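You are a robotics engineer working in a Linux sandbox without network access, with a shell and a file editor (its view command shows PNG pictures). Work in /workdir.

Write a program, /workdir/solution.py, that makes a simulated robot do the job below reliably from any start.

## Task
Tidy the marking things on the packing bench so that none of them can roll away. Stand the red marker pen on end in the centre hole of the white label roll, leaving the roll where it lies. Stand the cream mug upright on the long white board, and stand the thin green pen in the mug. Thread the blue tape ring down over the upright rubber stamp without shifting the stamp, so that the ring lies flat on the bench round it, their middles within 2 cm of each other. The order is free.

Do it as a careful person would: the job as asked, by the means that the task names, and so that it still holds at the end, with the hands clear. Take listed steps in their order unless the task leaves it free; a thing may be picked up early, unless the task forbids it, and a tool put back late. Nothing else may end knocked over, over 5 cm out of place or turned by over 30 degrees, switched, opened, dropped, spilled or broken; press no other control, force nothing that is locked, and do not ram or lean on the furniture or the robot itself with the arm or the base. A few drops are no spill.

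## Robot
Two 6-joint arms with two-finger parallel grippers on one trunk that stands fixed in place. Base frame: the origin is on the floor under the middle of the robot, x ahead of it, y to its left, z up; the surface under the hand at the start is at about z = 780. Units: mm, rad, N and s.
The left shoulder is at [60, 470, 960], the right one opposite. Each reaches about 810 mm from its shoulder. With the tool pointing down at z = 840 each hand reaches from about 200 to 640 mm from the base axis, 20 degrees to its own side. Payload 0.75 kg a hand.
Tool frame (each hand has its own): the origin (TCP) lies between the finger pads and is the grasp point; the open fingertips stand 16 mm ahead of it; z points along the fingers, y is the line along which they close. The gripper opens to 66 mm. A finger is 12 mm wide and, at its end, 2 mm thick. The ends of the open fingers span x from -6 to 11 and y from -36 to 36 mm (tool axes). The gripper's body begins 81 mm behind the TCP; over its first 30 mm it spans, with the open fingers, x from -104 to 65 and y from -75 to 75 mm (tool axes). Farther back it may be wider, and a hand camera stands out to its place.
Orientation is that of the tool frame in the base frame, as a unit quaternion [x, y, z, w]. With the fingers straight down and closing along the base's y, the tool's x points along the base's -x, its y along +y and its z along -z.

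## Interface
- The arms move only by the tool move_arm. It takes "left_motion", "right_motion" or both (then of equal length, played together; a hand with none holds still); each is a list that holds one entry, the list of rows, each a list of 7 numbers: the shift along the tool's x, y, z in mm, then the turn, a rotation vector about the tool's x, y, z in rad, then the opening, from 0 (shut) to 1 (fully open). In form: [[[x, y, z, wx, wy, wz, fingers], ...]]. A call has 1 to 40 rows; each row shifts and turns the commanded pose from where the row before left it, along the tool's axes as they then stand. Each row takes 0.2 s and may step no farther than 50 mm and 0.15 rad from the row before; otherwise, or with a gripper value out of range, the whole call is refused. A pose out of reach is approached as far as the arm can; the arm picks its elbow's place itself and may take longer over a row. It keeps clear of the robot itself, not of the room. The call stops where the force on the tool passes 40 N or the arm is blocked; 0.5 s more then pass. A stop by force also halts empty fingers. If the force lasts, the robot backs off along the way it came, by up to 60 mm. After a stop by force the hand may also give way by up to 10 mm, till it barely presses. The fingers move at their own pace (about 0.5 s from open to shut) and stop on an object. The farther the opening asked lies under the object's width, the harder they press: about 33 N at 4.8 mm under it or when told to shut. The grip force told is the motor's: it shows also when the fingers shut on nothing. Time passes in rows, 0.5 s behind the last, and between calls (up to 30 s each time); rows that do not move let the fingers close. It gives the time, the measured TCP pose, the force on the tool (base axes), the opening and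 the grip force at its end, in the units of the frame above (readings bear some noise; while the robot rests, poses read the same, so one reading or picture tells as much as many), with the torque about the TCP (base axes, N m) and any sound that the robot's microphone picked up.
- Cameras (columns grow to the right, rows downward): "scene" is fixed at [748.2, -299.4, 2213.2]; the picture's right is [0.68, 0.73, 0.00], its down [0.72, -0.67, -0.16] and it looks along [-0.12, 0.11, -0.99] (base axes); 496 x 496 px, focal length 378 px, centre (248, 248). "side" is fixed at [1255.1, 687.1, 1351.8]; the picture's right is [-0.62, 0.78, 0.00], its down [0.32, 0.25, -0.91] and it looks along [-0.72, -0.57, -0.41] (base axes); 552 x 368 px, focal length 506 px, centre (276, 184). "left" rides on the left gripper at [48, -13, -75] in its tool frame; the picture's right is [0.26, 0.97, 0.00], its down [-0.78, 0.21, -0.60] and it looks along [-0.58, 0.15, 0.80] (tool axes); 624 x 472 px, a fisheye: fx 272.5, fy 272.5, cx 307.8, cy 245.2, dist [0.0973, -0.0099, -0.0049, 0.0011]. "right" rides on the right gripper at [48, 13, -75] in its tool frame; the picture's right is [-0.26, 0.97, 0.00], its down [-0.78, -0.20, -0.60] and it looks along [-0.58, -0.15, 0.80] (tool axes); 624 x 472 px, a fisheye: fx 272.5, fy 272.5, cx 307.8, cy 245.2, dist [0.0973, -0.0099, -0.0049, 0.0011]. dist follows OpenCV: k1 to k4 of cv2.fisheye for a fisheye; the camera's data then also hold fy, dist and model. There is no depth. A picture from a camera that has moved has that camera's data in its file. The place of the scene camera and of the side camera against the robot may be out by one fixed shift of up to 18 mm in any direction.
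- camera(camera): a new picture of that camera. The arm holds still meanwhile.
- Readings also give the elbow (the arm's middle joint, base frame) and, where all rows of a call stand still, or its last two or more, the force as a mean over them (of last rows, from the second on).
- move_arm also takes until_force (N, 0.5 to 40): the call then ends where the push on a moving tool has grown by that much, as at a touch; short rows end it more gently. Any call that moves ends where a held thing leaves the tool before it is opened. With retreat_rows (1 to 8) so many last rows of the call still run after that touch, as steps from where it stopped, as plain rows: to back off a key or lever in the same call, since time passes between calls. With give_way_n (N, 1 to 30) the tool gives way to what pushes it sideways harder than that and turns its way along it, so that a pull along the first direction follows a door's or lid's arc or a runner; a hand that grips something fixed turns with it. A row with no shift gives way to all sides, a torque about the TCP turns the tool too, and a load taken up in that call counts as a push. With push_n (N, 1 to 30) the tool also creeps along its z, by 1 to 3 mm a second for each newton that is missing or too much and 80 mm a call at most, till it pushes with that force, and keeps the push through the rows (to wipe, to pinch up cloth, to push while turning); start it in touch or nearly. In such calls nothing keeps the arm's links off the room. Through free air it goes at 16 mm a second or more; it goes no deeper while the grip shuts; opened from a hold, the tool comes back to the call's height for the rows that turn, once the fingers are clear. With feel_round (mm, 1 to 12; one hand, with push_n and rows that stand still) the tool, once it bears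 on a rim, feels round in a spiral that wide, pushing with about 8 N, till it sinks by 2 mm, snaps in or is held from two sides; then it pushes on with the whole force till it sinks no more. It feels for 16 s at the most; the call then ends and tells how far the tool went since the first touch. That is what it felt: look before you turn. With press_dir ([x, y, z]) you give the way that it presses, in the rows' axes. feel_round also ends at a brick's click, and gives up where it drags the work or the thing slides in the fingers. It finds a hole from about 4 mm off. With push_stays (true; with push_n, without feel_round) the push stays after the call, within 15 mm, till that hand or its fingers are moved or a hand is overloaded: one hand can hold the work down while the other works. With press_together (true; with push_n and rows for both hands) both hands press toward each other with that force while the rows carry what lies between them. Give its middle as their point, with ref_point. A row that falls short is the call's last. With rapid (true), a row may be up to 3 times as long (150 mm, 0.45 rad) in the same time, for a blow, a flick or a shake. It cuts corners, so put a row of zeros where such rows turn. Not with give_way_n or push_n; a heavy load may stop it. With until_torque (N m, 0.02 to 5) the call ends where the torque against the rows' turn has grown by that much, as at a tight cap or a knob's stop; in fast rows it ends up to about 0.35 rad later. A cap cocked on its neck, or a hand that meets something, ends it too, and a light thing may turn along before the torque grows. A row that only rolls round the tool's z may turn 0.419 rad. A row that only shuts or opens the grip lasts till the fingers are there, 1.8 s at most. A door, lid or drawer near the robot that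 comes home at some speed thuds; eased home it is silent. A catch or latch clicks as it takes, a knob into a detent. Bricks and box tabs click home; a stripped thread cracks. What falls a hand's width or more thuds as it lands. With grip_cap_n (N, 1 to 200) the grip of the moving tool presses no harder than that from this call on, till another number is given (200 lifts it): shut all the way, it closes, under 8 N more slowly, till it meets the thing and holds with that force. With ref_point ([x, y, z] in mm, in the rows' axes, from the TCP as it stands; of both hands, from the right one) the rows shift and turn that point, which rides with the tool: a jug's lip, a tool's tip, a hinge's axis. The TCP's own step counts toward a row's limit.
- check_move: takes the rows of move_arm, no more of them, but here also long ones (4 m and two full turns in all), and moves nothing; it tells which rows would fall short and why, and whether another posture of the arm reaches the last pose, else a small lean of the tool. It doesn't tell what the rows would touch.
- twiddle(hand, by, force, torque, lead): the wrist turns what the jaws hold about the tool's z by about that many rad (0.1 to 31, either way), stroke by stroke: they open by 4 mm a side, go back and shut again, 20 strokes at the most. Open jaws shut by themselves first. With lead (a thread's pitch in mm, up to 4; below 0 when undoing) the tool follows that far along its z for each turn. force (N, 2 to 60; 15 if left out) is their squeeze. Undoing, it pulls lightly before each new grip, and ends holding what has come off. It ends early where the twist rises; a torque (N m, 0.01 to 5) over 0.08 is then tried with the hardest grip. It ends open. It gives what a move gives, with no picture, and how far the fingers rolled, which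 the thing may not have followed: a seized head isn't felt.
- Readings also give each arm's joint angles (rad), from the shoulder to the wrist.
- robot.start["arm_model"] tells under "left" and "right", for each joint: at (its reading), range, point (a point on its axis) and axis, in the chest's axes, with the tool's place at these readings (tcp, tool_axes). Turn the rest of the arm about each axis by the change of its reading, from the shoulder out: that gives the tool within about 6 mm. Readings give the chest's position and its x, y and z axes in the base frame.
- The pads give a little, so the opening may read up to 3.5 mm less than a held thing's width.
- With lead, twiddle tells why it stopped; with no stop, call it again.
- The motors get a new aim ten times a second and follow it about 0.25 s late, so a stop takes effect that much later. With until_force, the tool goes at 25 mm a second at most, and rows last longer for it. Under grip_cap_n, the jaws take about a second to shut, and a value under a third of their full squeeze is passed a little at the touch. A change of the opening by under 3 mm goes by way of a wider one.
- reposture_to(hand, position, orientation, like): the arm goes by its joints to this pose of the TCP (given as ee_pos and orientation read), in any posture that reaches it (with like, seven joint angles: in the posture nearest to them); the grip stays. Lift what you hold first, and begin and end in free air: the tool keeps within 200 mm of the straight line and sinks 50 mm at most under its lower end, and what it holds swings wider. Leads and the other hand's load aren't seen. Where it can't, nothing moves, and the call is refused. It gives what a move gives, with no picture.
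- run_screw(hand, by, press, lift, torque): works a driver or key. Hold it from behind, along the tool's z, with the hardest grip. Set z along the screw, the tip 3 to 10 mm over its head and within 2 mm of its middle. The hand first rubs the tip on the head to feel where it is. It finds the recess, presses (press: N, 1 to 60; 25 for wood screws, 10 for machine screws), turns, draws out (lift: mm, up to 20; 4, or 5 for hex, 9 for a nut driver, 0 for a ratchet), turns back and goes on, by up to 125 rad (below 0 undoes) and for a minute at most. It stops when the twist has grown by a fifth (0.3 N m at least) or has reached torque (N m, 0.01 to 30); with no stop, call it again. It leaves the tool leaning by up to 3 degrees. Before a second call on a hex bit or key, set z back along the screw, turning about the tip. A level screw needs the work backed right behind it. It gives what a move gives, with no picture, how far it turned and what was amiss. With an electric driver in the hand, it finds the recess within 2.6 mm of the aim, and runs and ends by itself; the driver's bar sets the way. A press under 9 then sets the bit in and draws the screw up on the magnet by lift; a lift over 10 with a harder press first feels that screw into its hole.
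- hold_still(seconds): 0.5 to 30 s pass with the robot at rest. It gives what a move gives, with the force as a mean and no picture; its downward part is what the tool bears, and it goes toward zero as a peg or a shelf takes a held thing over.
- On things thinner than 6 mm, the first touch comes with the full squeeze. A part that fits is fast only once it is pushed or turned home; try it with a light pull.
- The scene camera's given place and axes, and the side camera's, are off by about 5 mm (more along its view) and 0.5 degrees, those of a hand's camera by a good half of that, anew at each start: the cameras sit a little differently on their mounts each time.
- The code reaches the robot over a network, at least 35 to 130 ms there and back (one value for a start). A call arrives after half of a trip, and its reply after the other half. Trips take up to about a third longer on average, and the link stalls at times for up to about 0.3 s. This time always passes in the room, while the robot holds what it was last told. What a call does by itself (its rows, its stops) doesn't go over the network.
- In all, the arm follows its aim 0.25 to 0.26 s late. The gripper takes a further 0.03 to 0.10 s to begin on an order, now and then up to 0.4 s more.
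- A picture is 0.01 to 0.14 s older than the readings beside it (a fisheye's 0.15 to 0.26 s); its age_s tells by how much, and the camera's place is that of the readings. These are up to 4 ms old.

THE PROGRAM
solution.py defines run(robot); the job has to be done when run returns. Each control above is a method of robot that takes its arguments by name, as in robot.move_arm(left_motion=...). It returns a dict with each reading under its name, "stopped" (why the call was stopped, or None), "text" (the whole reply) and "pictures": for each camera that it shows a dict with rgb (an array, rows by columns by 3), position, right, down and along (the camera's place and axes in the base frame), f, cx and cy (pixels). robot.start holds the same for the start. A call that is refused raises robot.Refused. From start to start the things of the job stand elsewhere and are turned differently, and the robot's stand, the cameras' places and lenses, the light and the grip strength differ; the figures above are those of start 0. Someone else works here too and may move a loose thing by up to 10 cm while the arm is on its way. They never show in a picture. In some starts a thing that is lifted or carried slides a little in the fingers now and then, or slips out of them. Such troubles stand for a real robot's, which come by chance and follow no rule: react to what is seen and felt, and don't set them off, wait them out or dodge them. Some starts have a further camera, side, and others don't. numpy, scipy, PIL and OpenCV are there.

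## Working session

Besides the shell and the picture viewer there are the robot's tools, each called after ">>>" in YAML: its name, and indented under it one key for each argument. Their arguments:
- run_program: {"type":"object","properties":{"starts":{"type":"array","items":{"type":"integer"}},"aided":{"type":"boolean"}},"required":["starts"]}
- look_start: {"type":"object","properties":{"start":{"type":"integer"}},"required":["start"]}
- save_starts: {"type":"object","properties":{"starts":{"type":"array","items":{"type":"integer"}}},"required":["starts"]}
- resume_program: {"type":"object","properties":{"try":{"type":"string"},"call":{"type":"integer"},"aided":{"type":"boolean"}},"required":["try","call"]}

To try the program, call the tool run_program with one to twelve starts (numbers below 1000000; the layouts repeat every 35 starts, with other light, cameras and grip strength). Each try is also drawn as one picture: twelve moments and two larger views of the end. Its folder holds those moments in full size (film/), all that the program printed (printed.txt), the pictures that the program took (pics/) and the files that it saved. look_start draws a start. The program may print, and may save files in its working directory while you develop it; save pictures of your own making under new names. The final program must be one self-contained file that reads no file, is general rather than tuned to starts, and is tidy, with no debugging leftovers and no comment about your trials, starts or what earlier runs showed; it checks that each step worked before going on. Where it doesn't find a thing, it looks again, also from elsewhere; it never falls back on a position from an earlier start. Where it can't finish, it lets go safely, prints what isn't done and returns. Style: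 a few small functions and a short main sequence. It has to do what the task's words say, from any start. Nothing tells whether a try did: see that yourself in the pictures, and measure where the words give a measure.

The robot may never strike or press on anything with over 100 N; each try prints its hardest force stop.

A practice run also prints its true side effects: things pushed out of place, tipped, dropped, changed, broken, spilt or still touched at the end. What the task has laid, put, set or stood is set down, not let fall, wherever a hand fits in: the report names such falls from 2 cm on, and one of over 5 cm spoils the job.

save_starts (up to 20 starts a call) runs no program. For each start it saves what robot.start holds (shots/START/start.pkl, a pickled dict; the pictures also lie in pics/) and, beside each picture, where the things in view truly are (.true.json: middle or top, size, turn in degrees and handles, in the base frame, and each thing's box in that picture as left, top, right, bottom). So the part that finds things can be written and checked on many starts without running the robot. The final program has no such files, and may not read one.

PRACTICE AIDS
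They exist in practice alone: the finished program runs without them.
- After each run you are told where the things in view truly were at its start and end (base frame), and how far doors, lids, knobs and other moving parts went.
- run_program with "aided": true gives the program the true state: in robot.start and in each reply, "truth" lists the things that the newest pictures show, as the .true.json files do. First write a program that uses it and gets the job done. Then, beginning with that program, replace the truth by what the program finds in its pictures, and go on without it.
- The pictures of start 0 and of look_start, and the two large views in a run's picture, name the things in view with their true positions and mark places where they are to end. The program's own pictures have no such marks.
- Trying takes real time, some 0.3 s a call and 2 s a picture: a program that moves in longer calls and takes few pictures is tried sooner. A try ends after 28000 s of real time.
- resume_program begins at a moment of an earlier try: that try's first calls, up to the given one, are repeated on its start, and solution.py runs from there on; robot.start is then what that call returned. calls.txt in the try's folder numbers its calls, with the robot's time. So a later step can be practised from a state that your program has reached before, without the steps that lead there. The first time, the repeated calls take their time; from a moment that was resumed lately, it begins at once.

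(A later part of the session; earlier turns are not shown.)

```bash
cd /workdir && ls && wc -l src/*.py && cat build.sh && ls runs | tail -12 && cat dev/log.py dev/tail.py
```

```text
build.sh
dev
pics
runs
shots
solution.py
src
src_v1
src_v2
src_v3
src_v4
start0
view
  128 src/a_geom.py
  171 src/b_shapes.py
  179 src/c_view.py
  162 src/d_map.py
   99 src/e_arm.py
  142 src/f_plan.py
  122 src/g_cell.py
  200 src/h_work.py
 1203 total
#!/bin/bash
cd /workdir; cat src/[a-z]_*.py > solution.py; [ "$1" = final ] || cat dev/tail.py >> solution.py; python3 -c "import ast;ast.parse(open('/workdir/solution.py').read())"; wc -l solution.py
017_start14
017_start37
017_start9
018_start9
019_start9
020_start14
021_start12
021_start13
021_start37
021_start6
021_start8
021_start9
"""log.py RUN [from to]: compact log showing only the things of the current job"""
import sys,re
L=open(f'/workdir/runs/{sys.argv[1]}/log.txt').read().split('\n')
a,b=(int(sys.argv[2]),int(sys.argv[3])) if len(sys.argv)>2 else (0,9999)
pair={'board':'mug','mug':'pen','stamp':'tape','roll':'marker'};cur=['mug','board'];n=0;out=[]
for l in L:
    m=re.match(r'#(\d+)',l)
    if m: n=int(m[1])
    m=re.search(r"LOOK\d+ \w+ \['(\w+)'\]",l)
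    if m and '*' not in l:
        for t,o in pair.items():
            if o==m[1]: cur=[o,t]
    if not a<=n<=b: continue
    if 'LOOK' in l:
        l,ms=l.split('MISSED');p=l.split(' | ');l=re.sub(r' [\d.]+s fing=',' f',p[0])+' '+'|'.join(x for x in p[1:] if x.split(' ')[0].strip('*') in cur)+('MISSED'+ms if ms.strip() else '')
    l=l.replace('<lambda>/','').replace('<genexpr>/','').replace('attempt/','').replace('is_done/','').replace('inspect/look_at/','insp/')
    l=re.sub(r'(p|F)=\[([^\]]*)\]',lambda m:m[1]+str([round(float(x)) for x in m[2].split(',')]).replace(' ',''),l)
    l=re.sub(r' gf=\S+| t=\S+| n=\d+','',l);l=re.sub(r' +',' ',l).replace('[ ','[').replace(' ]',']')
    l=re.sub(r'stopped \(\w+ hand.*passed its limit.*','STOP',l);l=re.sub(r'stopped in row (\d+).*passed its limit.*',r'STOP@\1',l)
    if l.startswith(' miss'): out[-1]+=l.split(']')[0]+']'
    else: out.append(l)
print('\n'.join(out))


# ---- development logging
import pickle as _pk, time as _tm, traceback as _tb, types as _ty
np.set_printoptions(precision=2,suppress=True,linewidth=200)
_TN={'tape':'masking tape','roll':'large label roll','stamp':'rubber stamp','marker':'marker pen','mug':'mug','board':'stop board','pen':'pen'}
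_L={'n':0,'truth':None,'looks':[],'call':0,'q':[]}
_log=open('log.txt','w');_print=print
def print(*a):
    _print(*a,file=_log,flush=True)
    t=' '.join(map(str,a))
    if not t.startswith(('#','PLAN','  ','DONE')) or 'sound' in t: _print(f"#{_L['call']}",t.split(': the force on')[0][-110:])
class _Proxy:
    def __init__(s,r): s.r=r;s.start=r.start;s.Refused=r.Refused;_L['truth']=r.start.get('truth')
    def __getattr__(s,k):
        def f(**a):
            try: r=getattr(s.r,k)(**a)
            except s.Refused as e: print('REFUSED',k,e);raise
            _L['call']+=1
            if k=='camera': _L['truth']=r.get('truth')
            else:
                h=a.get('hand') or ('left' if 'left_motion' in a else 'right')
                who='/'.join(f.name for f in _tb.extract_stack()[-9:-1] if f.name not in('run','follow','g','drive','send','by_rows'))
                print(f"#{_L['call']} t={r['time_s']} {h[0]} {who} n={len(a.get(h+'_motion',[[]])[0])} p={r[h+'_ee_pos']} F={r[h+'_contact_force']} w={r[h+'_grip_width']} gf={r[h+'_grasp_force']}",r['stopped'] or '',[l for l in r['text'].split('\n') if 'sound' in l or 'short' in l] or '')
            return r
        return f
def _err(M,n):
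    P=M.pose(n);t=[t for t in _L['truth'] or [] if t['name']==_TN[n]]
    c=apply(P,{'mug':[18.5,0,47.5],'tape':[0,0,12.5],'roll':[0,0,21],'stamp':[0,0,39],'board':[0,0,8]}.get(n,[0,0,0]))[0]
    tl=np.degrees(np.arccos(np.clip(P[2,2],-1,1)))
    return (f"{np.round(c-t[0]['centre'],1)} tilt {tl:.0f}/{t[0].get('tilt')}" if t else f"at {c.round(1)} tilt {tl:.0f}")
_study=Cell.study;_fit=View.fit;_upd=Map.update
def _u(s,view,name,fit):
    _L['q'].append((name,round(float(fit.quality),2)));return _upd(s,view,name,fit)
Map.update=_u
def _s(s,view,sought):
    M=s.map;t=_tm.process_time();_L['q']=[]
    snap=dict(call=_L['call'],camera=view.camera,picture=view.picture,sought=list(sought),truth=_L['truth'],map=copy.deepcopy({k:v for k,v in vars(M).items() if k!='arms'}),arms={h:copy.deepcopy({k:v for k,v in vars(a).items() if k!='robot'}) for h,a in s.arms.items()})
    seen=_study(s,view,sought);snap['seen']=seen;_L['looks'].append(snap);q=dict(_L['q'])
    print(f"#{_L['call']} LOOK{len(_L['looks'])-1} {view.camera} {list(sought)} {_tm.process_time()-t:.1f}s fing={q.get(None)} | "+' | '.join(f"{n}{'*' if n in M.holder else ''} q{q.get(n)} {_err(M,n)}" for n in SHAPES if n in seen),'MISSED',[n for n in [*sought,*M.holder] if n not in seen] or '')
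    return seen
Cell.study=_s
_choose=choose
def _ln(T): return round(np.degrees(np.arccos(min(1,-T[2,2])))*np.sign(T[2,0]))
def choose(arm,pose,grips,goal,things):
    t=_tm.process_time();p=_choose(arm,pose,grips,goal,things)
    if p.grip is None: print('PLAN none',arm.hand,goal.target,f'{_tm.process_time()-t:.1f}s');return p
    T=arm.pose if pose is None else pose@p.grip;G=things.get(goal.target,frame())@p.spot@p.grip
    print('PLAN',arm.hand,goal.target,round(p.cost,2),'lean',_ln(T),inverse(arm.shoulder,T),'grip',p.grip[:3,3].round(),'->',G[:3,3].round(),_ln(G),inverse(arm.shoulder,G),f'{_tm.process_time()-t:.1f}s')
    return p
_move=Cell.move
def g(s,tool,*a,**k):
    r=_move(s,tool,*a,**k);T=s.tool
    print('     miss',(T-tool)[:3,3].round(1),(step_between(tool,T)[3:]*1e3).round(),'offs',(s.arm.offset*1e3).round(),'q',s.arm.q);return r
Cell.move=g
_prep=prepare
def prepare(c,n):
    _L['picks']=_L.get('picks','')+' '+n;return _prep(c,n)
_done=is_done
def is_done(c,n):
    r=_done(c,n);print('DONE?',n,r);return r
_run=run
def run(robot):
    try: _run(_Proxy(robot));_print('picks',_L.get('picks'))
    finally: _pk.dump(_L['looks'],open('looks.pkl','wb'))
```

```bash
cd /workdir && cat src/a_geom.py src/b_shapes.py src/c_view.py
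```

```text
"""Tidy the packing bench: mug on the board, pen in the mug, tape round the stamp, marker in the roll.

The things are found by fitting their outlines to the pictures. One Kalman filter holds their poses
together with the errors of the arms and cameras, so that every look also calibrates the robot.
Poses are 4 x 4 matrices; lengths are in mm and angles in rad.
"""
import copy
from collections import namedtuple
from contextlib import suppress

import cv2
import numpy as np
from numpy.linalg import inv, norm
from scipy.ndimage import maximum_filter1d, uniform_filter1d
from scipy.spatial.transform import Rotation

BENCH_Z = 780.0
X, Y, Z = np.eye(3)


class Trouble(Exception):
    """A step did not work out."""


# ---------------------------------------------------------------- geometry

def unit(v):
    return v / (norm(v, axis=-1, keepdims=True) + 1e-12)


def dot(a, b):
    return np.sum(a * b, axis=-1)


def ramp(value, zero, one):
    return np.clip((value - zero) / (one - zero), 0, 1)


def frame(position=(0, 0, 0), axes=np.eye(3)):
    """A pose, or a stack of poses, from positions and rotation matrices."""
    position = np.asarray(position, float)
    pose = np.zeros(np.broadcast_shapes(position.shape[:-1], axes.shape[:-2]) + (4, 4))
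    pose[..., :3, :3], pose[..., :3, 3], pose[..., 3, 3] = axes, position, 1
    return pose


def turn(axis, angle):
    vectors = np.asarray(angle, float)[..., None] * axis
    return frame(axes=Rotation.from_rotvec(vectors.reshape(-1, 3)).as_matrix().reshape(vectors.shape + (3,)))


def twist(step):
    return frame(step[..., :3], Rotation.from_rotvec(step[..., 3:6]).as_matrix())


def step_between(a, b):
    """The shift and rotation vector that lead from pose a to pose b, in the axes of a."""
    change = inv(a) @ b
    return np.r_[change[:3, 3], Rotation.from_matrix(change[:3, :3]).as_rotvec()]


def apart(a, b):
    """How far two poses are apart, counting a turn by the way that it makes at 50 mm."""
    return norm(step_between(a, b) * [1, 1, 1, 50, 50, 50])


def apply(pose, points):
    return np.atleast_2d(points) @ np.swapaxes(pose[..., :3, :3], -1, -2) + pose[..., None, :3, 3]


def raised(pose, height):
    return frame(np.multiply.outer(height, Z)) @ pose


def around(count):
    return np.arange(count) * 2 * np.pi / count


def circle(radius, z, count):
    return np.c_[radius * np.cos(around(count)), radius * np.sin(around(count)), np.full(count, z)]


def grid(*values):
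    return np.stack(np.meshgrid(*values, indexing="ij"), -1).reshape(-1, len(values)).astype(float)


# ---------------------------------------------------------------- the arm's build

UPPER_ARM, FOREARM, WRIST_TO_TCP, ELBOW_OFFSET = 305.85, 300.0, 199.8, 0.1958
# The joints' working ranges, which leave out a straight elbow and a straight wrist.
JOINT_LOW = np.array([-1.6, -1.2, 0.5, -3.0, 0.17, -3.0])
JOINT_HIGH = np.array([1.6, 1.2, 2.8, 3.0, 2.15, 3.0])
FULL_REACH = (UPPER_ARM + FOREARM) * np.cos((JOINT_LOW[2] - ELBOW_OFFSET) / 2)
FULL_OPENING = 66.0
FINGERS_DOWN = turn(Y, np.pi)
# Cross-sections of a finger from tip to root: z, then the span in x and in y (counted from its pad).
FINGER = np.array([[15, -1.5, 7.5, 0, 2.5], [-43, -23, 22.5, 4, 23], [-53, -27, 29, 6, 27],
                   [-61, -24, 20, 7, 27], [-81, -24, 20, 7, 27]], float)


def forward(shoulder, q):
    """The tool's pose at the joint angles q, and how far each joint lifts the TCP per rad."""
    base, upper, fore, roll, pitch, spin = turn(np.array([Z, Y, Y, Z, Y, Z]), q + [0, ELBOW_OFFSET, q[1], 0, 0, 0])
    elbow = shoulder + (base @ upper)[:3, 2] * UPPER_ARM
    wrist = frame(elbow) @ base @ fore @ frame(Z * FOREARM) @ roll
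    tool = wrist @ pitch @ spin @ frame(Z * WRIST_TO_TCP)
    axes = [Z, base[:3, 1], base[:3, 1], wrist[:3, 2], wrist[:3, 1], tool[:3, 2]]
    pivots = [shoulder, shoulder, elbow] + 3 * [wrist[:3, 3]]
    return tool, np.cross(axes, tool[:3, 3] - pivots)[:, 2]


def inverse(shoulder, pose):
    """The joint angles, elbow up, for a pose or a stack of poses; out of reach the arm is stretched towards it."""
    wrist = pose[..., :3, 3] - pose[..., :3, 2] * WRIST_TO_TCP - shoulder
    span = np.clip(norm(wrist, axis=-1), 50, FULL_REACH)
    swing, slope = np.arctan2(wrist[..., 1], wrist[..., 0]), np.arccos(unit(wrist)[..., 2])
    upper = slope - np.arccos((UPPER_ARM ** 2 + span ** 2 - FOREARM ** 2) / (2 * UPPER_ARM * span)) - ELBOW_OFFSET
    fore = slope + np.arccos((FOREARM ** 2 + span ** 2 - UPPER_ARM ** 2) / (2 * FOREARM * span))
    rest = turn(Y, -np.nan_to_num(fore)) @ turn(Z, -swing) @ pose
    return np.stack([swing, upper, fore - upper, np.arctan2(rest[..., 1, 2], rest[..., 0, 2]),
                     np.arccos(np.clip(rest[..., 2, 2], -1, 1)), np.arctan2(rest[..., 2, 1], -rest[..., 2, 0])], -1)


def finger_corners(sections, width, side):
    return np.array([[(x, side * (y + width / 2), z) for x in (x0, x1) for y in (y0, y1)]
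                     for z, x0, x1, y0, y1 in sections])


# ---------------------------------------------------------------- the things' shapes

# Colour weights that give a higher value inside an edge than outside it, and whether that holds only against the bench.
LIGHT, RED, BLUE, OLIVE = np.array([[1, -0.2, 0, 1], [0.8, -0.8, 0, 1], [0, -1, 1, 1], [1.3, -0.1, -1.2, 1]])
BROWN, DARK = np.array([[0.8, 0, -0.8, 0], [-0.5, -0.5, 0, 0]])
FINGER_LINES = [((-2.5, 0.1, 11.5), (-12, 2.7, -14), (-1, -1, 0)), ((7.6, 3.5, 12), (13.5, 12.5, -14), (1, 1, 0)),
                ((0, 0, 14.4), (6, 0, 14.6), (0, -1, 0))]


def edge(points, tangents, outward, colour):
    """Rows of edge points: position, tangent, outward direction and colour weights."""
    return np.hstack([*np.broadcast_arrays(points, tangents, outward), np.tile(colour, (len(points), 1))])


def ring(radius, z, colour, count=48):
    spokes = circle(1, 0, count)
    return edge(circle(radius, z, count), np.cross(Z, spokes), spokes, colour)


def rim(eye, radius, z, up, colour, count=48, rounding=0.0):
    """The part of a cylinder's upper (up = 1) or lower (up = -1) edge that lies on its outline."""
    rows = ring(radius, z, colour, count)
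    on_outline = (dot(rows[:, 6:9], eye - rows[:, :3]) > 0) != (up * (eye[2] - z) > 0)
    rows[:, 8] = up
    normals = unit(np.cross(rows[:, 3:6], eye - rows[:, :3]))
    rows[:, :3] += rounding * (normals * np.sign(dot(normals, rows[:, 6:9]))[:, None] - rows[:, 6:9])
    return rows[on_outline]


def band(eye, radius, z, up, colour):
    """The visible part of a change of colour round a rod."""
    rows = ring(radius, z, colour, 20)
    facing = dot(rows[:, 6:9], unit(eye - rows[:, :3])) > 0.3
    rows[:, 6:9] = up * Z
    return rows[facing]


def flanks(eye, line, radius, colour):
    """Both sides of a round bar that follows a line of points."""
    tangents = unit(np.gradient(line, axis=0))
    to_eye = eye - line - tangents * dot(eye - line, tangents)[:, None]
    lean = np.minimum(radius / (norm(to_eye, axis=1, keepdims=True) + 1e-9), 1)
    sides = [unit(to_eye) * lean + side * np.cross(tangents, unit(to_eye)) * np.sqrt(1 - lean ** 2) for side in (1, -1)]
    return np.vstack([edge(line + radius * out, tangents, out, colour)[lean[:, 0] < 0.8] for out in sides])


def shaft(eye, radius, low, high, colour):
    return flanks(eye, np.linspace(low * Z, high * Z, 2 + int(high - low) // 5), radius, colour)


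def dome(eye, radius, z, colour):
    """The outline of the upper part of a ball."""
    towards, lean = unit(eye - z * Z), radius / norm(eye - z * Z)
    across = unit(np.cross(towards, Z + 1e-3 * X))
    spokes = circle(1, 0, 32) @ [across, np.cross(towards, across), towards]
    normals = spokes * np.sqrt(max(1 - lean ** 2, 0)) + towards * lean
    return edge(z * Z + radius * normals, np.cross(towards, spokes), normals, colour)[normals[:, 2] > -0.3]


def block(eye, half_x, half_y, low, high, colour):
    """The level edges of a box that lie on its outline."""
    rows = []
    for out, depth, length in ((X, half_x, half_y), (-X, half_x, half_y), (Y, half_y, half_x), (-Y, half_y, half_x)):
        tangent, (z, up) = np.cross(Z, out), (low, -Z) if out @ eye > depth else (high, Z)
        line = np.linspace(-0.85, 0.85, int(2 * length ** 0.5))[:, None] * length * tangent
        rows.append(edge(out * depth + z * Z + line, tangent, out + up, colour))
    return np.vstack(rows)


def drum(eye, radius, low, high, colour):
    return np.vstack([rim(eye, radius, low, -1, colour), rim(eye, radius, high, 1, colour),
                      shaft(eye, radius, low + 4, high - 4, colour)])


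def finger_edges(width):
    """The straight edges that outline both fingers near their tips."""
    rows = []
    for start, end, out in FINGER_LINES:
        for side in ([1, 1, 1], [1, -1, 1]):
            line = (np.linspace(start, end, 10) + Y * width / 2) * side
            rows.append(edge(line, unit(line[1] - line[0]), np.multiply(out, side), DARK))
    return np.vstack(rows)


def tube(inner, outer, low, high):
    """A solid round the z axis, as the function that gives the signed distance of points from it."""
    def distance(p):
        radius = np.hypot(p[..., 0], p[..., 1])
        across = np.maximum(radius - outer, inner - radius) if inner else radius - outer
        return beyond(across, np.maximum(low - p[..., 2], p[..., 2] - high))
    return distance


def box(low, high):
    return lambda p: beyond(*(np.maximum(low[i] - p[..., i], p[..., i] - high[i]) for i in range(3)))


def handle(p):
    """The signed distance of points from the mug's handle."""
    from_loop = 31 * (np.hypot((p[..., 0] - 39) / 33, (p[..., 2] - 54) / 29) - 1)
    return beyond(np.hypot(from_loop, p[..., 1]) - 5.5, 39 - p[..., 0])


def beyond(*gaps):
    return np.sqrt(sum(np.maximum(gap, 0) ** 2 for gap in gaps)) + np.minimum(np.maximum.reduce(gaps), 0)


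def halo(radius, low, high):
    """Points just outside the outline of a standing cylinder that is seen from its +x side."""
    points = circle(radius, high, 12)
    points[points[:, 0] > 1, 2] = low
    return points


# outline: eye position -> edge rows. solids: for clearance and for what hides what.
# colours: (colour, points on the thing) for the search. border: points that show the bench, with x towards the eye.
# rest: how it lies on the bench. turns: in how many headings it is sought. symmetry: its order about z.
# berth: at this distance from the first of its coloured points there is mostly bench.
Shape = namedtuple("Shape", "outline solids colours border rest turns symmetry berth")
HANDLE = np.array([[39 + 33 * np.cos(a), 0, 54 + 29 * np.sin(a)] for a in np.linspace(-1.2, 1.2, 13)])
SHAPES = {
    "tape": Shape(
        lambda eye: [drum(eye, 56, 0, 25, BLUE), ring(41.1, 25, BROWN), ring(37.8, 25, DARK, 24)],
        [tube(38, 56, 0, 25)], [("blue", circle(49, 25, 16))], halo(66, 0, 25), frame(), 24, 72, 45),
    "roll": Shape(
        lambda eye: [drum(eye, 43.1, 0, 42.3, LIGHT), ring(14.4, 42.3, BROWN, 24), ring(12.2, 42.3, DARK, 24)],
        [tube(12.4, 43, 0, 42)], [("pale", circle(31, 42, 12)), ("shade", [[0, 0, 42]])],
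        halo(53, 0, 42), frame(), 1, 72, 75),
    "stamp": Shape(
        lambda eye: [dome(eye, 16, 61.3, LIGHT), block(eye, 30.9, 15.2, 4.3, 16, LIGHT)],
        [box((-31, -16, 0), (31, 16, 18)), tube(0, 10, 18, 48), lambda p: norm(p - 61.3 * Z, axis=-1) - 16],
        [("wood", [[0, 0, 62], [0, 0, 35]]), ("wood", grid([-23, 0, 23], [-7, 7], [15]))],
        np.r_[halo(42, 0, 62), grid([0], [-36, 36], [62])], frame(), 12, 2, 55),
    "marker": Shape(
        lambda eye: [shaft(eye, 8.6, -55, 17, LIGHT), shaft(eye, 8.9, 26, 60, RED), shaft(eye, 8.5, -66, -60, RED),
                     rim(eye, 8.2, -67.5, -1, RED, 20), rim(eye, 6, 67.5, 1, RED, 10),
                     band(eye, 8.6, -58.7, 1, RED), band(eye, 8.6, 19.7, -1, DARK)],
        [tube(0, 9, -67.5, 67.5)],
        [("red", grid([0], [0], [45, 32, 58])), ("pale", grid([0], [0], [-48, -35, -20, -5, 10]))],
        np.r_[grid([0], [-17, 17], [-55, -25, 5, 35, 60]), grid([0], [0], [-82, 82])],
        frame(8.8 * Z) @ turn(Y, np.pi / 2), 72, 1, 30),
    "mug": Shape(
        lambda eye: [rim(eye, 39, 0, -1, LIGHT, rounding=4), shaft(eye, 39, 8, 90, LIGHT), rim(eye, 39, 95, 1, LIGHT, rounding=1.8),
                     ring(35, 94, DARK, 24 * (eye[2] > 180)), flanks(eye, HANDLE, 5.5, LIGHT)],
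        [tube(35, 39, 0, 95), tube(0, 39, 0, 7), handle],
        [("cream", np.r_[circle(36, 94, 12), HANDLE[3:12]]), ("thing", np.r_[circle(22, 94, 4), circle(28, 10, 8)])],
        halo(50, 0, 95), frame(), 6, 1, 100),
    "board": Shape(
        lambda eye: [block(eye, 70.8, 185.3, 0, 15.5, LIGHT)],
        [box((-71, -186, 0), (71, 186, 16))], [("pale", grid([0, -55, 55], [0, -170, -85, 85, 170], [16]))],
        np.r_[grid([-92, 92], np.linspace(-170, 170, 7), [8]), grid([-50, 0, 50], [-208, 208], [8])], frame(), 48, 2, 170),
    "pen": Shape(
        lambda eye: [shaft(eye, 5, -57, 52, OLIVE), shaft(eye, 1.8, -68, -64, OLIVE), rim(eye, 1.6, -70.3, -1, OLIVE, 8),
                     band(eye, 5, 20, -1, DARK), shaft(eye, 3.2, 57, 58, OLIVE)],
        [tube(0, 5.5, -71, 71)],
        [("black", grid([0], [0], [38, 27, 49])), ("olive", grid([0], [0], [-55, -44, -33, -22, -2, 7, 16]))],
        np.r_[grid([0], [-14, 14], [-55, -30, -5, 20, 45]), grid([0], [0], [-84, 84])],
        frame(5 * Z) @ turn(Y, np.pi / 2), 72, 1, 18),
}


def distance_to(name, pose, points):
    local = apply(inv(pose), points)
    return np.minimum.reduce([solid(local) for solid in SHAPES[name].solids])


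def hull(name):
    """Points that span a thing."""
    return np.vstack(SHAPES[name].outline(np.array([-300, 0, -300])) + SHAPES[name].outline(np.array([300, 0, 300])))[:, :3]


# ---------------------------------------------------------------- seeing

Fit = namedtuple("Fit", "pose information pull quality good surprise")
SCATTER = np.random.default_rng(0).normal(0, 1.4, (2500, 6))


def sample(image, pixels):
    """The image's values at pixel positions in an array of any shape; zero outside the image."""
    flat = pixels.reshape(-1, 2).astype(np.float32)
    rows = np.resize(flat, (len(flat) // 1024 + 1, 1024, 2))
    values = cv2.remap(image, rows, None, cv2.INTER_LINEAR).reshape((-1,) + image.shape[2:])
    return values[:len(flat)].reshape(pixels.shape[:-1] + image.shape[2:])


def camera_pose(picture):
    axes = np.transpose([picture["right"], picture["down"], picture["along"]])
    return frame(picture["position"], Rotation.from_matrix(axes).as_matrix())


def colour_maps(rgb):
    """How well each pixel fits each colour, judged against the green of the bench around it."""
    r, g, b = np.moveaxis(cv2.GaussianBlur(rgb, (0, 0), 0.5), 2, 0)
    top = np.maximum.reduce([r, g, b]) + 20
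    teal = ((g + b) / 2 - r) / top
    green = ((teal > 0.15) & (b < g + 5) & (b > 0.55 * g)).astype(np.float32) + 1e-4
    usual_teal, usual_g, usual_b = (cv2.blur(v * green, (41, 41)) / cv2.blur(green, (41, 41)) for v in (teal, g, b))
    light = np.average(g, weights=green)
    blue, red = ramp((b - g) / top, 0.06, 0.18), ramp((r - g) / top, 0.25, 0.4)
    bench = ramp(teal / np.maximum(usual_teal, 0.15), 0.4, 0.75) * (1 - blue)
    warm = ramp((r - g) / top, 0.05, 0.11) * ramp((r - b) / top, 0.18, 0.28)
    plain = (1 - bench) * (1 - blue) * (1 - red)
    dull = ramp(teal / np.maximum(usual_teal, 0.15), 0.85, 0.55) * ramp(b / (usual_b + 1), 1.2, 0.95) * (1 - warm)
    maps = dict(bench=bench, thing=plain, blue=blue, red=red, wood=warm * (1 - red),
                pale=plain * (1 - warm) * ramp(r / light, 0.65, 0.9), cream=plain * ramp(r / light, 0.5, 0.8),
                shade=(1 - bench) * ramp(b / light, 0.9, 0.65), olive=dull * ramp((g - r) / top, 0.03, 0.15),
                black=dull * ramp(g / (usual_g + 1), 0.9, 0.55))
    return {name: value.astype(np.float32) for name, value in maps.items()}


class View:
    """One picture, with the camera's pose as it was read and the part that the fingers leave free."""

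    def __init__(self, camera, picture):
        self.camera, self.picture = camera, picture
        self.rgb = picture["rgb"].astype(np.float32)
        self.colours = colour_maps(self.rgb)
        self.read_pose = camera_pose(picture)
        self.free = np.ones(self.rgb.shape[:2], np.float32)

    def project(self, points):
        """The pixels of points given in the camera's frame."""
        picture, radius = self.picture, np.hypot(points[..., 0], points[..., 1]) + 1e-9
        angle = np.minimum(np.arctan2(radius, points[..., 2]), 1.5)
        if picture.get("model") == "fisheye":
            spread = angle * np.polyval([*picture["dist"][::-1], 1], angle ** 2)
        else:
            spread = np.tan(angle)
        focal = [picture["f"], picture.get("fy", picture["f"])]
        return points[..., :2] * (spread / radius)[..., None] * focal + [picture["cx"] - 0.5, picture["cy"] - 0.5]

    def hide_fingers(self, tool, width):
        """Mask the fingers, given the tool's pose in the camera's frame, and the fisheye's dark corners."""
        rows, columns = np.indices(self.free.shape)
        lens_edge = self.project(np.array([np.tan(1.08), 0, 1]))[0] - self.picture["cx"]
        self.free[np.hypot(columns - self.picture["cx"], rows - self.picture["cy"]) > lens_edge] = 0
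        sections = np.vstack([np.linspace(a, b, 5) for a, b in zip(FINGER, FINGER[1:])])
        for side in (1, -1):
            pixels = self.project(apply(tool, finger_corners(sections, width, side))).astype(np.int32)
            for pair in zip(pixels, pixels[1:]):
                cv2.fillConvexPoly(self.free, cv2.convexHull(np.vstack(pair)), 0)
        self.free = cv2.erode(self.free, np.ones((9, 9)))

    def agreement(self, colour, points, hidden=0.6):
        pixels = self.project(points)
        free = sample(self.free, pixels)
        return np.mean(free * sample(self.colours[colour], pixels) + (1 - free) * hidden, axis=-1)

    def likeness(self, name, poses):
        """How well the colours fit the thing at each of these poses in the camera's frame, from 0 to 1."""
        shape, eyes = SHAPES[name], inv(poses)[..., :3, 3]
        facing = poses if name == "board" else poses @ turn(Z, np.arctan2(eyes[..., 1], eyes[..., 0]))
        inside = [self.agreement(colour, apply(poses, points)) for colour, points in shape.colours]
        border = self.agreement("bench", apply(facing, shape.border))
        return np.prod(0.1 + 0.9 * np.array(inside), axis=0) * border ** (4 if name == "pen" else 1.5)

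    def merit(self, name, fit):
        return fit.quality * self.likeness(name, fit.pose)

    def search(self, name, camera):
        """The few poses on the bench at which the colours fit the thing best."""
        shape, to_camera = SHAPES[name], inv(camera)
        colour, points = shape.colours[0]
        key, pitch = apply(shape.rest, points)[0], 3 + shape.berth ** 2 / 2000
        spots = grid(np.arange(170, 1000, pitch), np.arange(-700, 750, pitch), [BENCH_Z + key[2]])
        spots = spots[unit(camera[:3, 3] - spots)[:, 2] > 0.3]
        spots = spots[self.agreement(colour, apply(to_camera, spots)[:, None], hidden=0) > 0.5]
        spots = spots[self.agreement("bench", apply(to_camera, spots[:, None] + circle(shape.berth, -key[2] / 2, 12))) > 0.35]
        if not len(spots):
            return []
        poses = np.array([frame(spots) @ heading @ frame(-key) for heading in turn(Z, around(shape.turns))])
        poses = np.vstack([row[self.agreement(colour, apply(to_camera @ row @ shape.rest, points)) > 0.55] for row in poses])
        scores = np.r_[self.likeness(name, to_camera @ poses @ shape.rest)] if len(poses) else np.zeros(1)
        found = []
        while len(found) < 12 and scores.max() > 0.02:
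            best = poses[scores.argmax()]
            scores[norm(poses[..., :3, 3] - best[:3, 3], axis=-1) < 15 + shape.berth / 4] = 0
            nearby = np.vstack(frame(grid(*2 * [pitch * np.arange(-2, 3) / 2], [0]))[:, None] @ best @ turn(Z, around(72)) @ shape.rest)
            rows = np.vstack(shape.outline((inv(best @ shape.rest) @ camera)[:3, 3]))
            fits = self.likeness(name, to_camera @ nearby) * (0.1 + self.clarity(to_camera @ nearby, rows)) ** 2
            found.append((fits.max(), nearby[fits.argmax()]))
        return [pose for score, pose in sorted(found, key=lambda entry: -entry[0])[:3] if score > 0.02]

    def contrast(self, inner, outer, rows, on_bench):
        """The strength of the rows' edges between pairs of pixels; against other grounds than the bench any change counts."""
        change = sample(self.rgb, inner) - sample(self.rgb, outer)
        strength = np.where(on_bench | (rows[..., 12] == 0), dot(change, rows[..., 9:12]), 0.7 * norm(change, axis=-1))
        return strength * (sample(self.free, inner) * sample(self.free, outer) > 0.99)

    def clarity(self, poses, rows):
        """How much of an outline shows roughly at each of these poses."""
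        margin = rows[:, 6:9] * (2 + 0.003 * norm(poses[0, :3, 3]))
        inner, outer = (self.project(apply(poses, rows[:, :3] + side * margin)) for side in (-1, 1))
        return ramp(self.contrast(inner, outer, rows, sample(self.colours["bench"], outer) > 0.5), 5, 40).mean(axis=1)

    def match(self, pose, rows, reach):
        """Seek each edge point along its normal.

        Gives the offsets in pixels, their slopes by a twist and by the bloom of bright things into dark ones,
        which points were found, and which should have been.
        """
        points = rows[:, :3]
        pixels = self.project(apply(pose, points))
        slopes = np.stack([self.project(apply(pose, points + 0.01 * axis)) - pixels for axis in (X, Y, Z)], -1) * 100
        normals = unit(dot(slopes, rows[:, None, 3:6]))[:, ::-1] * [1, -1]
        normals *= np.sign(dot(normals, dot(slopes, rows[:, None, 6:9])))[:, None]
        steps = np.arange(-reach - 1.5, reach + 1.6, 0.5)
        line = pixels[:, None] + normals[:, None] * steps[:, None]
        on_bench = sample(self.colours["bench"], line[:, -1]) > 0.5
        drops = self.contrast(line[:, :-4], line[:, 4:], rows[:, None], on_bench[:, None])
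        before, here, after = drops[:, :-2], drops[:, 1:-1], drops[:, 2:]
        peaks = np.where((here >= before) & (here > after), here, 0)
        best = np.arange(len(rows)), np.argmax(peaks * np.exp(-0.5 * (steps[3:-3] / reach) ** 2), axis=1)
        fine = (after - before)[best] / (2 * np.abs(2 * here - before - after)[best] + 1e-6)
        pull, bloom = np.einsum("ij,ijk->ik", normals, slopes), np.round(rows[:, 9:12].sum(axis=1))
        plain = on_bench | (rows[:, 12] == 0)
        return (steps[3:-3][best[1]] + 0.5 * np.clip(fine, -1, 1), np.c_[pull, np.cross(points, pull), bloom * plain],
                peaks[best] > 12, plain)

    def fit(self, outline, expected, covariance, start):
        """Fit an outline to the picture's edges, drawn towards the expected pose by its covariance."""
        pose, prior, bloom = start, inv(covariance), 0.0
        scale = self.picture["f"] / norm(pose[:3, 3])
        for reach in np.maximum(min(9 * scale, 16) * np.array([1, 1, 0.7, 0.45, 0.3, 0, 0]), 2.5):
            rows, share = outline(pose)
            if share < 0.2:
                return Fit(pose, None, None, 0.0, False, np.inf)
            offsets, slopes, found, plain = self.match(pose, rows, reach)
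            misses = offsets - bloom * slopes[:, 6]
            weights = found * min(scale, 1) * (5 / reach) ** 2 / (1 + (3 * misses / reach) ** 2) ** 2
            information = slopes.T @ (weights[:, None] * slopes) + np.diag([0] * 6 + [8.0])
            pull = slopes.T @ (weights * offsets) + np.r_[prior @ step_between(pose, expected), 0]
            step = np.linalg.solve(information + np.pad(prior, (0, 1)), pull)
            pose, bloom = pose @ twist(step), step[6]
        information = information[:6, :6] - np.outer(information[6, :6], information[6, :6]) / information[6, 6]
        hits = found & (np.abs(offsets - slopes @ step) < 0.9 + 0.25 * norm(slopes[:, :3], axis=1))
        change = step_between(expected, pose)
        quality = np.average(hits, weights=1.0 + (hits | plain))
        return Fit(pose, information, prior @ change, quality, quality > 0.72 - 0.15 * share, np.sqrt(change @ prior @ change))

    def best_fit(self, outline, expected, covariance):
        """Fit from the expected pose and, unless that is convincing, from the most promising poses round it."""
        fits = [self.fit(outline, expected, covariance, expected)]
        if fits[0].information is not None and fits[0].quality < 0.92:
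            starts = expected @ twist(SCATTER @ np.linalg.cholesky(covariance).T)
            promise = self.clarity(starts, outline(expected)[0])
            fits += [self.fit(outline, expected, covariance, start) for start in starts[np.argsort(-promise)[:3]]]
        return max(fits, key=lambda fit: fit.quality - 0.015 * fit.surprise)
```

```bash
cd /workdir && cat src/d_map.py src/e_arm.py
```

```text
# ---------------------------------------------------------------- knowing where everything is

# Expected errors of an arm: camera mount, joint zeros, sag, joint play, shoulder place, and a rest that drifts as it moves.
MOUNT, ZEROS, SAG, PLAY, STAND, DRIFT = (slice(*span) for span in ((0, 6), (6, 12), (12, 18), (18, 24), (24, 27), (27, 33)))
ARM_ERRORS = np.r_[[2.5] * 3, [0.005] * 3, 0.02, 0.015, 0.02, 0.05, 0.04, 0.04, [3e-5] * 6,
                   0.003, 0.001, 0.002, 0.006, 0.003, 0.006, [1.5] * 3, [0.9] * 3, [0.005] * 3]
SCENE_ERRORS = np.r_[12, 12, 15, [0.01] * 3]
ANYWHERE = (30, 30, 0.3, 0.003, 0.003, 0.15)
IN_HAND = (2, 2, 2, 0.04, 0.04, 0.04)
SLID = (7, 7, 7, 0.15, 0.15, 0.15)
AT_GOAL = (7, 7, 2, 0.05, 0.05, 0.15)
SURPRISE = 5.5


class Map:
    """A Kalman filter over the things' poses and the errors of the arms and the cameras."""

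    def __init__(self, arms):
        errors = {"scene": SCENE_ERRORS, **{hand: ARM_ERRORS for hand in arms}, **{name: np.ones(6) for name in SHAPES}}
        ends = np.cumsum([len(block) for block in errors.values()])
        self.index = {name: np.arange(end - len(errors[name]), end) for name, end in zip(errors, ends)}
        self.state = np.zeros(ends[-1])
        self.covariance = np.diag(np.concatenate(list(errors.values())) ** 2)
        self.arms, self.anchors, self.holder = arms, {}, {}
        self.last_pose = {hand: arm.pose for hand, arm in arms.items()}

    def correction(self, hand, q, state=None):
        """The true tool pose in the frame of the tool as it is read at the joint angles q."""
        arm, errors = self.arms[hand], (self.state if state is None else state)[self.index[hand]]
        read, lifts = forward(arm.shoulder, q)
        true, _ = forward(arm.shoulder + errors[STAND], q + errors[ZEROS] + errors[SAG] * lifts + errors[PLAY] * arm.play)
        return inv(read) @ true @ twist(errors[DRIFT])

    def tool(self, hand, state=None):
        return self.arms[hand].pose @ self.correction(hand, self.arms[hand].q, state)

    def camera(self, view, state=None):
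        mount = twist((self.state if state is None else state)[self.index[view.camera][MOUNT]])
        if view.camera not in self.arms:
            return view.read_pose @ mount
        return self.tool(view.camera, state) @ self.arms[view.camera].mount @ mount

    def pose(self, name, state=None):
        pose = self.anchors[name] @ twist((self.state if state is None else state)[self.index[name]])
        return self.tool(self.holder[name], state) @ pose if name in self.holder else pose

    def resting(self, *but):
        """The poses of the known things that no hand holds."""
        return {name: self.pose(name) for name in self.anchors if name not in self.holder and name not in but}

    def loosen(self, index, keep, covariance):
        """Keep only a share of what is known of some states."""
        self.state[index] *= keep
        self.covariance[index] *= keep
        self.covariance[:, index] *= keep
        self.covariance[np.ix_(index, index)] += (1 - keep ** 2) * covariance

    def drift(self, hand):
        """Forget the arm's unexplained errors by as much as it has moved since its last picture."""
        way = norm(step_between(self.last_pose[hand], self.arms[hand].pose) * [1, 1, 1, 200, 200, 200])
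        self.loosen(self.index[hand][DRIFT], np.exp(-way / 400), np.diag(ARM_ERRORS[DRIFT] ** 2))
        self.last_pose[hand] = self.arms[hand].pose

    def assume(self, name, pose, errors, hand=None):
        """Start afresh with a thing at this pose, with errors along and about the base's axes; in a hand it turns about the TCP."""
        self.holder.pop(name, None)
        self.anchors[name], axes = pose, np.kron(np.eye(2), pose[:3, :3])
        if hand:
            self.anchors[name], self.holder[name] = inv(self.tool(hand)) @ pose, hand
            axes[3:, :3] = np.cross(inv(self.anchors[name])[:3, 3], pose[:3, :3])
        self.loosen(self.index[name], 0, axes.T @ np.diag(np.square(errors)) @ axes)

    def forget(self, name):
        self.anchors.pop(name, None)
        self.holder.pop(name, None)

    def expect(self, view, name, state):
        """A thing's pose in the camera's frame (with no name, the tool's), its slopes by the state, and its covariance."""
        def seen(state):
            return inv(self.camera(view, state)) @ (self.pose(name, state) if name else self.tool(view.camera, state))
        pose, slopes = seen(state), np.zeros((6, len(state)))
        for i in np.r_[self.index[view.camera], self.index.get(name, slice(0))]:
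            slopes[:, i] = step_between(pose, seen(state + 1e-7 * (np.arange(len(state)) == i))) * 1e7
        model_error = np.r_[[0.2 + 0.0015 * norm(pose[:3, 3])] * 3, [0.008] * 3]
        return pose, slopes, slopes @ self.covariance @ slopes.T + np.diag(model_error ** 2)

    def update(self, view, name, fit):
        state = self.state
        for _ in range(2):
            pose, slopes, covariance = self.expect(view, name, state)
            gain = self.covariance @ slopes.T @ inv(np.eye(6) + fit.information @ covariance)
            miss = step_between(fit.pose, pose) + slopes @ (self.state - state)
            state = self.state + gain @ (fit.pull - fit.information @ miss)
        self.covariance -= gain @ fit.information @ slopes @ self.covariance
        self.state, self.covariance = state, (self.covariance + self.covariance.T) / 2

    def outline(self, view, name):
        """A function that gives, for a pose, the thing's edge rows that nothing hides, and their share of all."""
        things = {other: inv(self.camera(view)) @ self.pose(other) for other in self.anchors if other != "board"}

        def visible_edges(pose):
            rows = np.vstack(SHAPES[name].outline(inv(pose)[:3, 3]))
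            points = apply(pose, rows[:, :3])
            visible = sample(view.free, view.project(points)) > 0.99
            for other, place in {**things, name: pose}.items():
                near = visible & (norm(np.cross(unit(points), place[:3, 3]), axis=1) < 120)
                depths = np.clip(norm(place[:3, 3]) + np.arange(-105, 80, 3), 0, norm(points[near], axis=1)[:, None] - 3)
                gaps = distance_to(other, place, unit(points[near])[:, None] * depths[..., None]).min(axis=1)
                visible[near] = gaps > (-1 if other == name else 1)
            return rows[visible], visible.mean()
        return visible_edges

    def fit(self, view, name):
        expected, _, covariance = self.expect(view, name, self.state)
        return view.best_fit(self.outline(view, name), expected, covariance)

    def track(self, view, name, rival=None):
        """Confirm a thing near where it is expected, unless a rival fit is clearly better, and learn from it."""
        fit = self.fit(view, name)
        beaten = rival and rival.quality > fit.quality and view.merit(name, rival) > 1.1 * view.merit(name, fit)
        confirmed = fit.good and fit.surprise < SURPRISE and not beaten
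        if confirmed:
            self.update(view, name, fit)
        return confirmed

    def find(self, view, name):
        """Seek a thing anywhere on the bench; if it has moved, start afresh with it."""
        finds = []
        for pose in view.search(name, self.camera(view)):
            trial = copy.copy(self)
            trial.state, trial.covariance, trial.anchors = self.state.copy(), self.covariance.copy(), dict(self.anchors)
            trial.assume(name, pose, ANYWHERE)
            fit = trial.fit(view, name)
            room = clearance(apply(self.camera(view) @ fit.pose, hull(name)), self.resting(name), FURNITURE[1:])
            if fit.good and view.merit(name, fit) > 0.18 and room > -3:
                finds.append((fit, trial))
        fit, trial = max(finds, key=lambda find: view.merit(name, find[0]), default=(None, None))
        if name in self.anchors and self.track(view, name, fit):
            return True
        if fit:
            self.state, self.covariance, self.anchors = trial.state, trial.covariance, trial.anchors
            self.update(view, name, fit)
        return bool(fit)

    def observe(self, view, name, sought):
        """Whether a thing shows in the picture; a held one may have slid in the fingers since the last."""
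        if name not in self.holder:
            return self.find(view, name) if sought else name in self.anchors and self.track(view, name)
        for errors in (IN_HAND, SLID):
            self.assume(name, self.pose(name), errors, self.holder[name])
            if view.camera == self.holder[name] and self.track(view, name):
                return True
        return False

    def calibrate_mount(self, view, width):
        """Learn from the fingers' outline where the hand's camera really sits."""
        expected, _, covariance = self.expect(view, None, self.state)
        fit = view.fit(lambda pose: (finger_edges(width), 1.0), expected, covariance, expected)
        if fit.good:
            self.update(view, None, fit)


# ---------------------------------------------------------------- moving an arm

# Friction keeps a joint this far behind its command, and farther by the second value per mm of its lever.
FRICTION, LEVER_FRICTION = np.array([[1.5, 7.5, 3, 1, 1.5, 1], [0, 0.025, 0.012, 0, 0, 0]]) * 1e-3
ROW_SHIFT, ROW_TURN, MOST_ROWS = 45.0, 0.14, 40
# With the elbow bent less than this, friction alone can read as a force that stops a move.
STRETCHED = 1.0


def arched(shoulder, path):
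    """The path of joint angles, raised so that a stretched arm draws in by first lifting, then lowering, shoulder and elbow.

    Their friction then cancels in the force reading; turning against each other, they would trip the force stop.
    """
    path, far = path.copy(), np.flatnonzero(maximum_filter1d(path[:, 2] < STRETCHED, 3))
    if len(far) > 2 and path[far[-1], 1] < path[far[0], 1] and path[far[-1], 2] > path[far[0], 2]:
        knots = far[0], (far[0] + far[-1]) // 2, far[-1]
        corners = np.transpose([path[far[0]], path[far].min(axis=0) - [0, 0.005, 0.015, 0, 0, 0], path[far[-1]]])
        for i in range(far[0] + 1, far[-1]):
            tool = forward(shoulder, path[i])[0]
            path[i, 1:3] = np.minimum(path[i], [np.interp(i, knots, joint) for joint in corners])[1:3]
            wrist = forward(shoulder, path[i])[0] @ frame(-WRIST_TO_TCP * Z)
            path[i] = inverse(shoulder, frame(wrist[:3, 3], tool[:3, :3]) @ frame(WRIST_TO_TCP * Z))
    return np.unwrap(path, axis=0)


class Arm:
    """One arm: its readings, and moves along joint paths with the joints' friction made up for."""

    def __init__(self, robot, hand):
        model, chest = robot.start["arm_model"][hand], np.array(robot.start["chest position"])
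        tool = frame(chest + model["tcp"], Rotation.from_matrix(np.transpose(model["tool_axes"])).as_matrix())
        self.robot, self.hand, self.shoulder = robot, hand, chest + model["point"][1]
        self.mount = inv(tool) @ camera_pose(robot.start["pictures"][hand])
        self.pose, self.width, self.opening = tool, robot.start[hand + "_grip_width"], FULL_OPENING
        self.q = self.command = inverse(self.shoulder, tool)
        self.play, self.push, self.offset = np.zeros((3, 6))

    def note(self, pose):
        """Take in a new reading of the tool's pose."""
        q = inverse(self.shoulder, pose)
        self.pose, self.q, self.play = pose, q, np.clip(self.play + (q - self.q) / 0.01, -1, 1)

    def rows(self, commands):
        poses = [forward(self.shoulder, q)[0] for q in commands]
        return np.array([step_between(a, b) for a, b in zip(poses, poses[1:])])

    def send(self, rows):
        """Play rows of steps at the present opening; returns why they were stopped, if they were."""
        rows = np.c_[rows, np.full(len(rows), self.opening / FULL_OPENING)].tolist()
        for first in range(0, len(rows), MOST_ROWS):
            reply = self.robot.move_arm(**{self.hand + "_motion": [rows[first:first + MOST_ROWS]]})
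            self.note(frame(reply[self.hand + "_ee_pos"], Rotation.from_quat(reply[self.hand + "_orientation"]).as_matrix()))
            self.width = reply[self.hand + "_grip_width"]
            if reply["stopped"] or "out of reach" in reply["text"]:
                self.command, self.offset, self.push = self.q, np.zeros(6), np.zeros(6)
                return reply["stopped"] or "came to the end of its reach"
        return None

    def lead(self, q, change):
        """How far the command has to be ahead of joints that are changing in this way."""
        self.push = np.clip(self.push + change / 0.002, -1, 1)
        return self.push * (FRICTION + LEVER_FRICTION * np.abs(forward(self.shoulder, q)[1]))

    def drive(self, path, pace):
        """Pass through these joint angles, easing in and out; returns why the arm was stopped, if it was."""
        path = np.clip(arched(self.shoulder, np.vstack([self.q, path]))[1:], JOINT_LOW, JOINT_HIGH)
        commands = [self.command]
        for before, q in zip([self.q, *path], path):
            lead = self.lead(q, q - before)
            commands += [before + lead + self.offset, q + lead + self.offset]
        sizes = norm(self.rows(commands).reshape(-1, 2, 3), axis=2) / [ROW_SHIFT, ROW_TURN]
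        way = np.r_[0, np.cumsum(sizes.max(axis=1))] / pace
        count = int(way[-1]) + 3
        speeds = np.minimum(np.minimum(np.arange(count), np.arange(count)[::-1]) * 0.45 + 0.3, 1)
        marks = np.r_[0, np.cumsum(speeds) / speeds.sum(), 1] * way[-1]
        self.command = commands[-1]
        stopped = self.send(self.rows(np.transpose([np.interp(marks, way, joint) for joint in np.transpose(commands)])))
        if not stopped:
            self.offset = np.clip(self.command - lead - self.q, -0.06, 0.06)
        return stopped

    def follow(self, path, pace):
        """Drive along a path to its end, going on after stops that the stretched arm's friction explains."""
        for _ in range(6):
            stopped = self.drive(path, pace)
            if not stopped:
                return
            if "force" not in stopped or self.q[2] > STRETCHED:
                break
            path = path[norm(np.subtract(path, self.q), axis=1).argmin():]
        raise Trouble(f"the {self.hand} arm {stopped}")

    def grip(self, opening):
        self.opening = opening
        if self.send(np.zeros((2, 6))):
            self.send(np.zeros((2, 6)))
```

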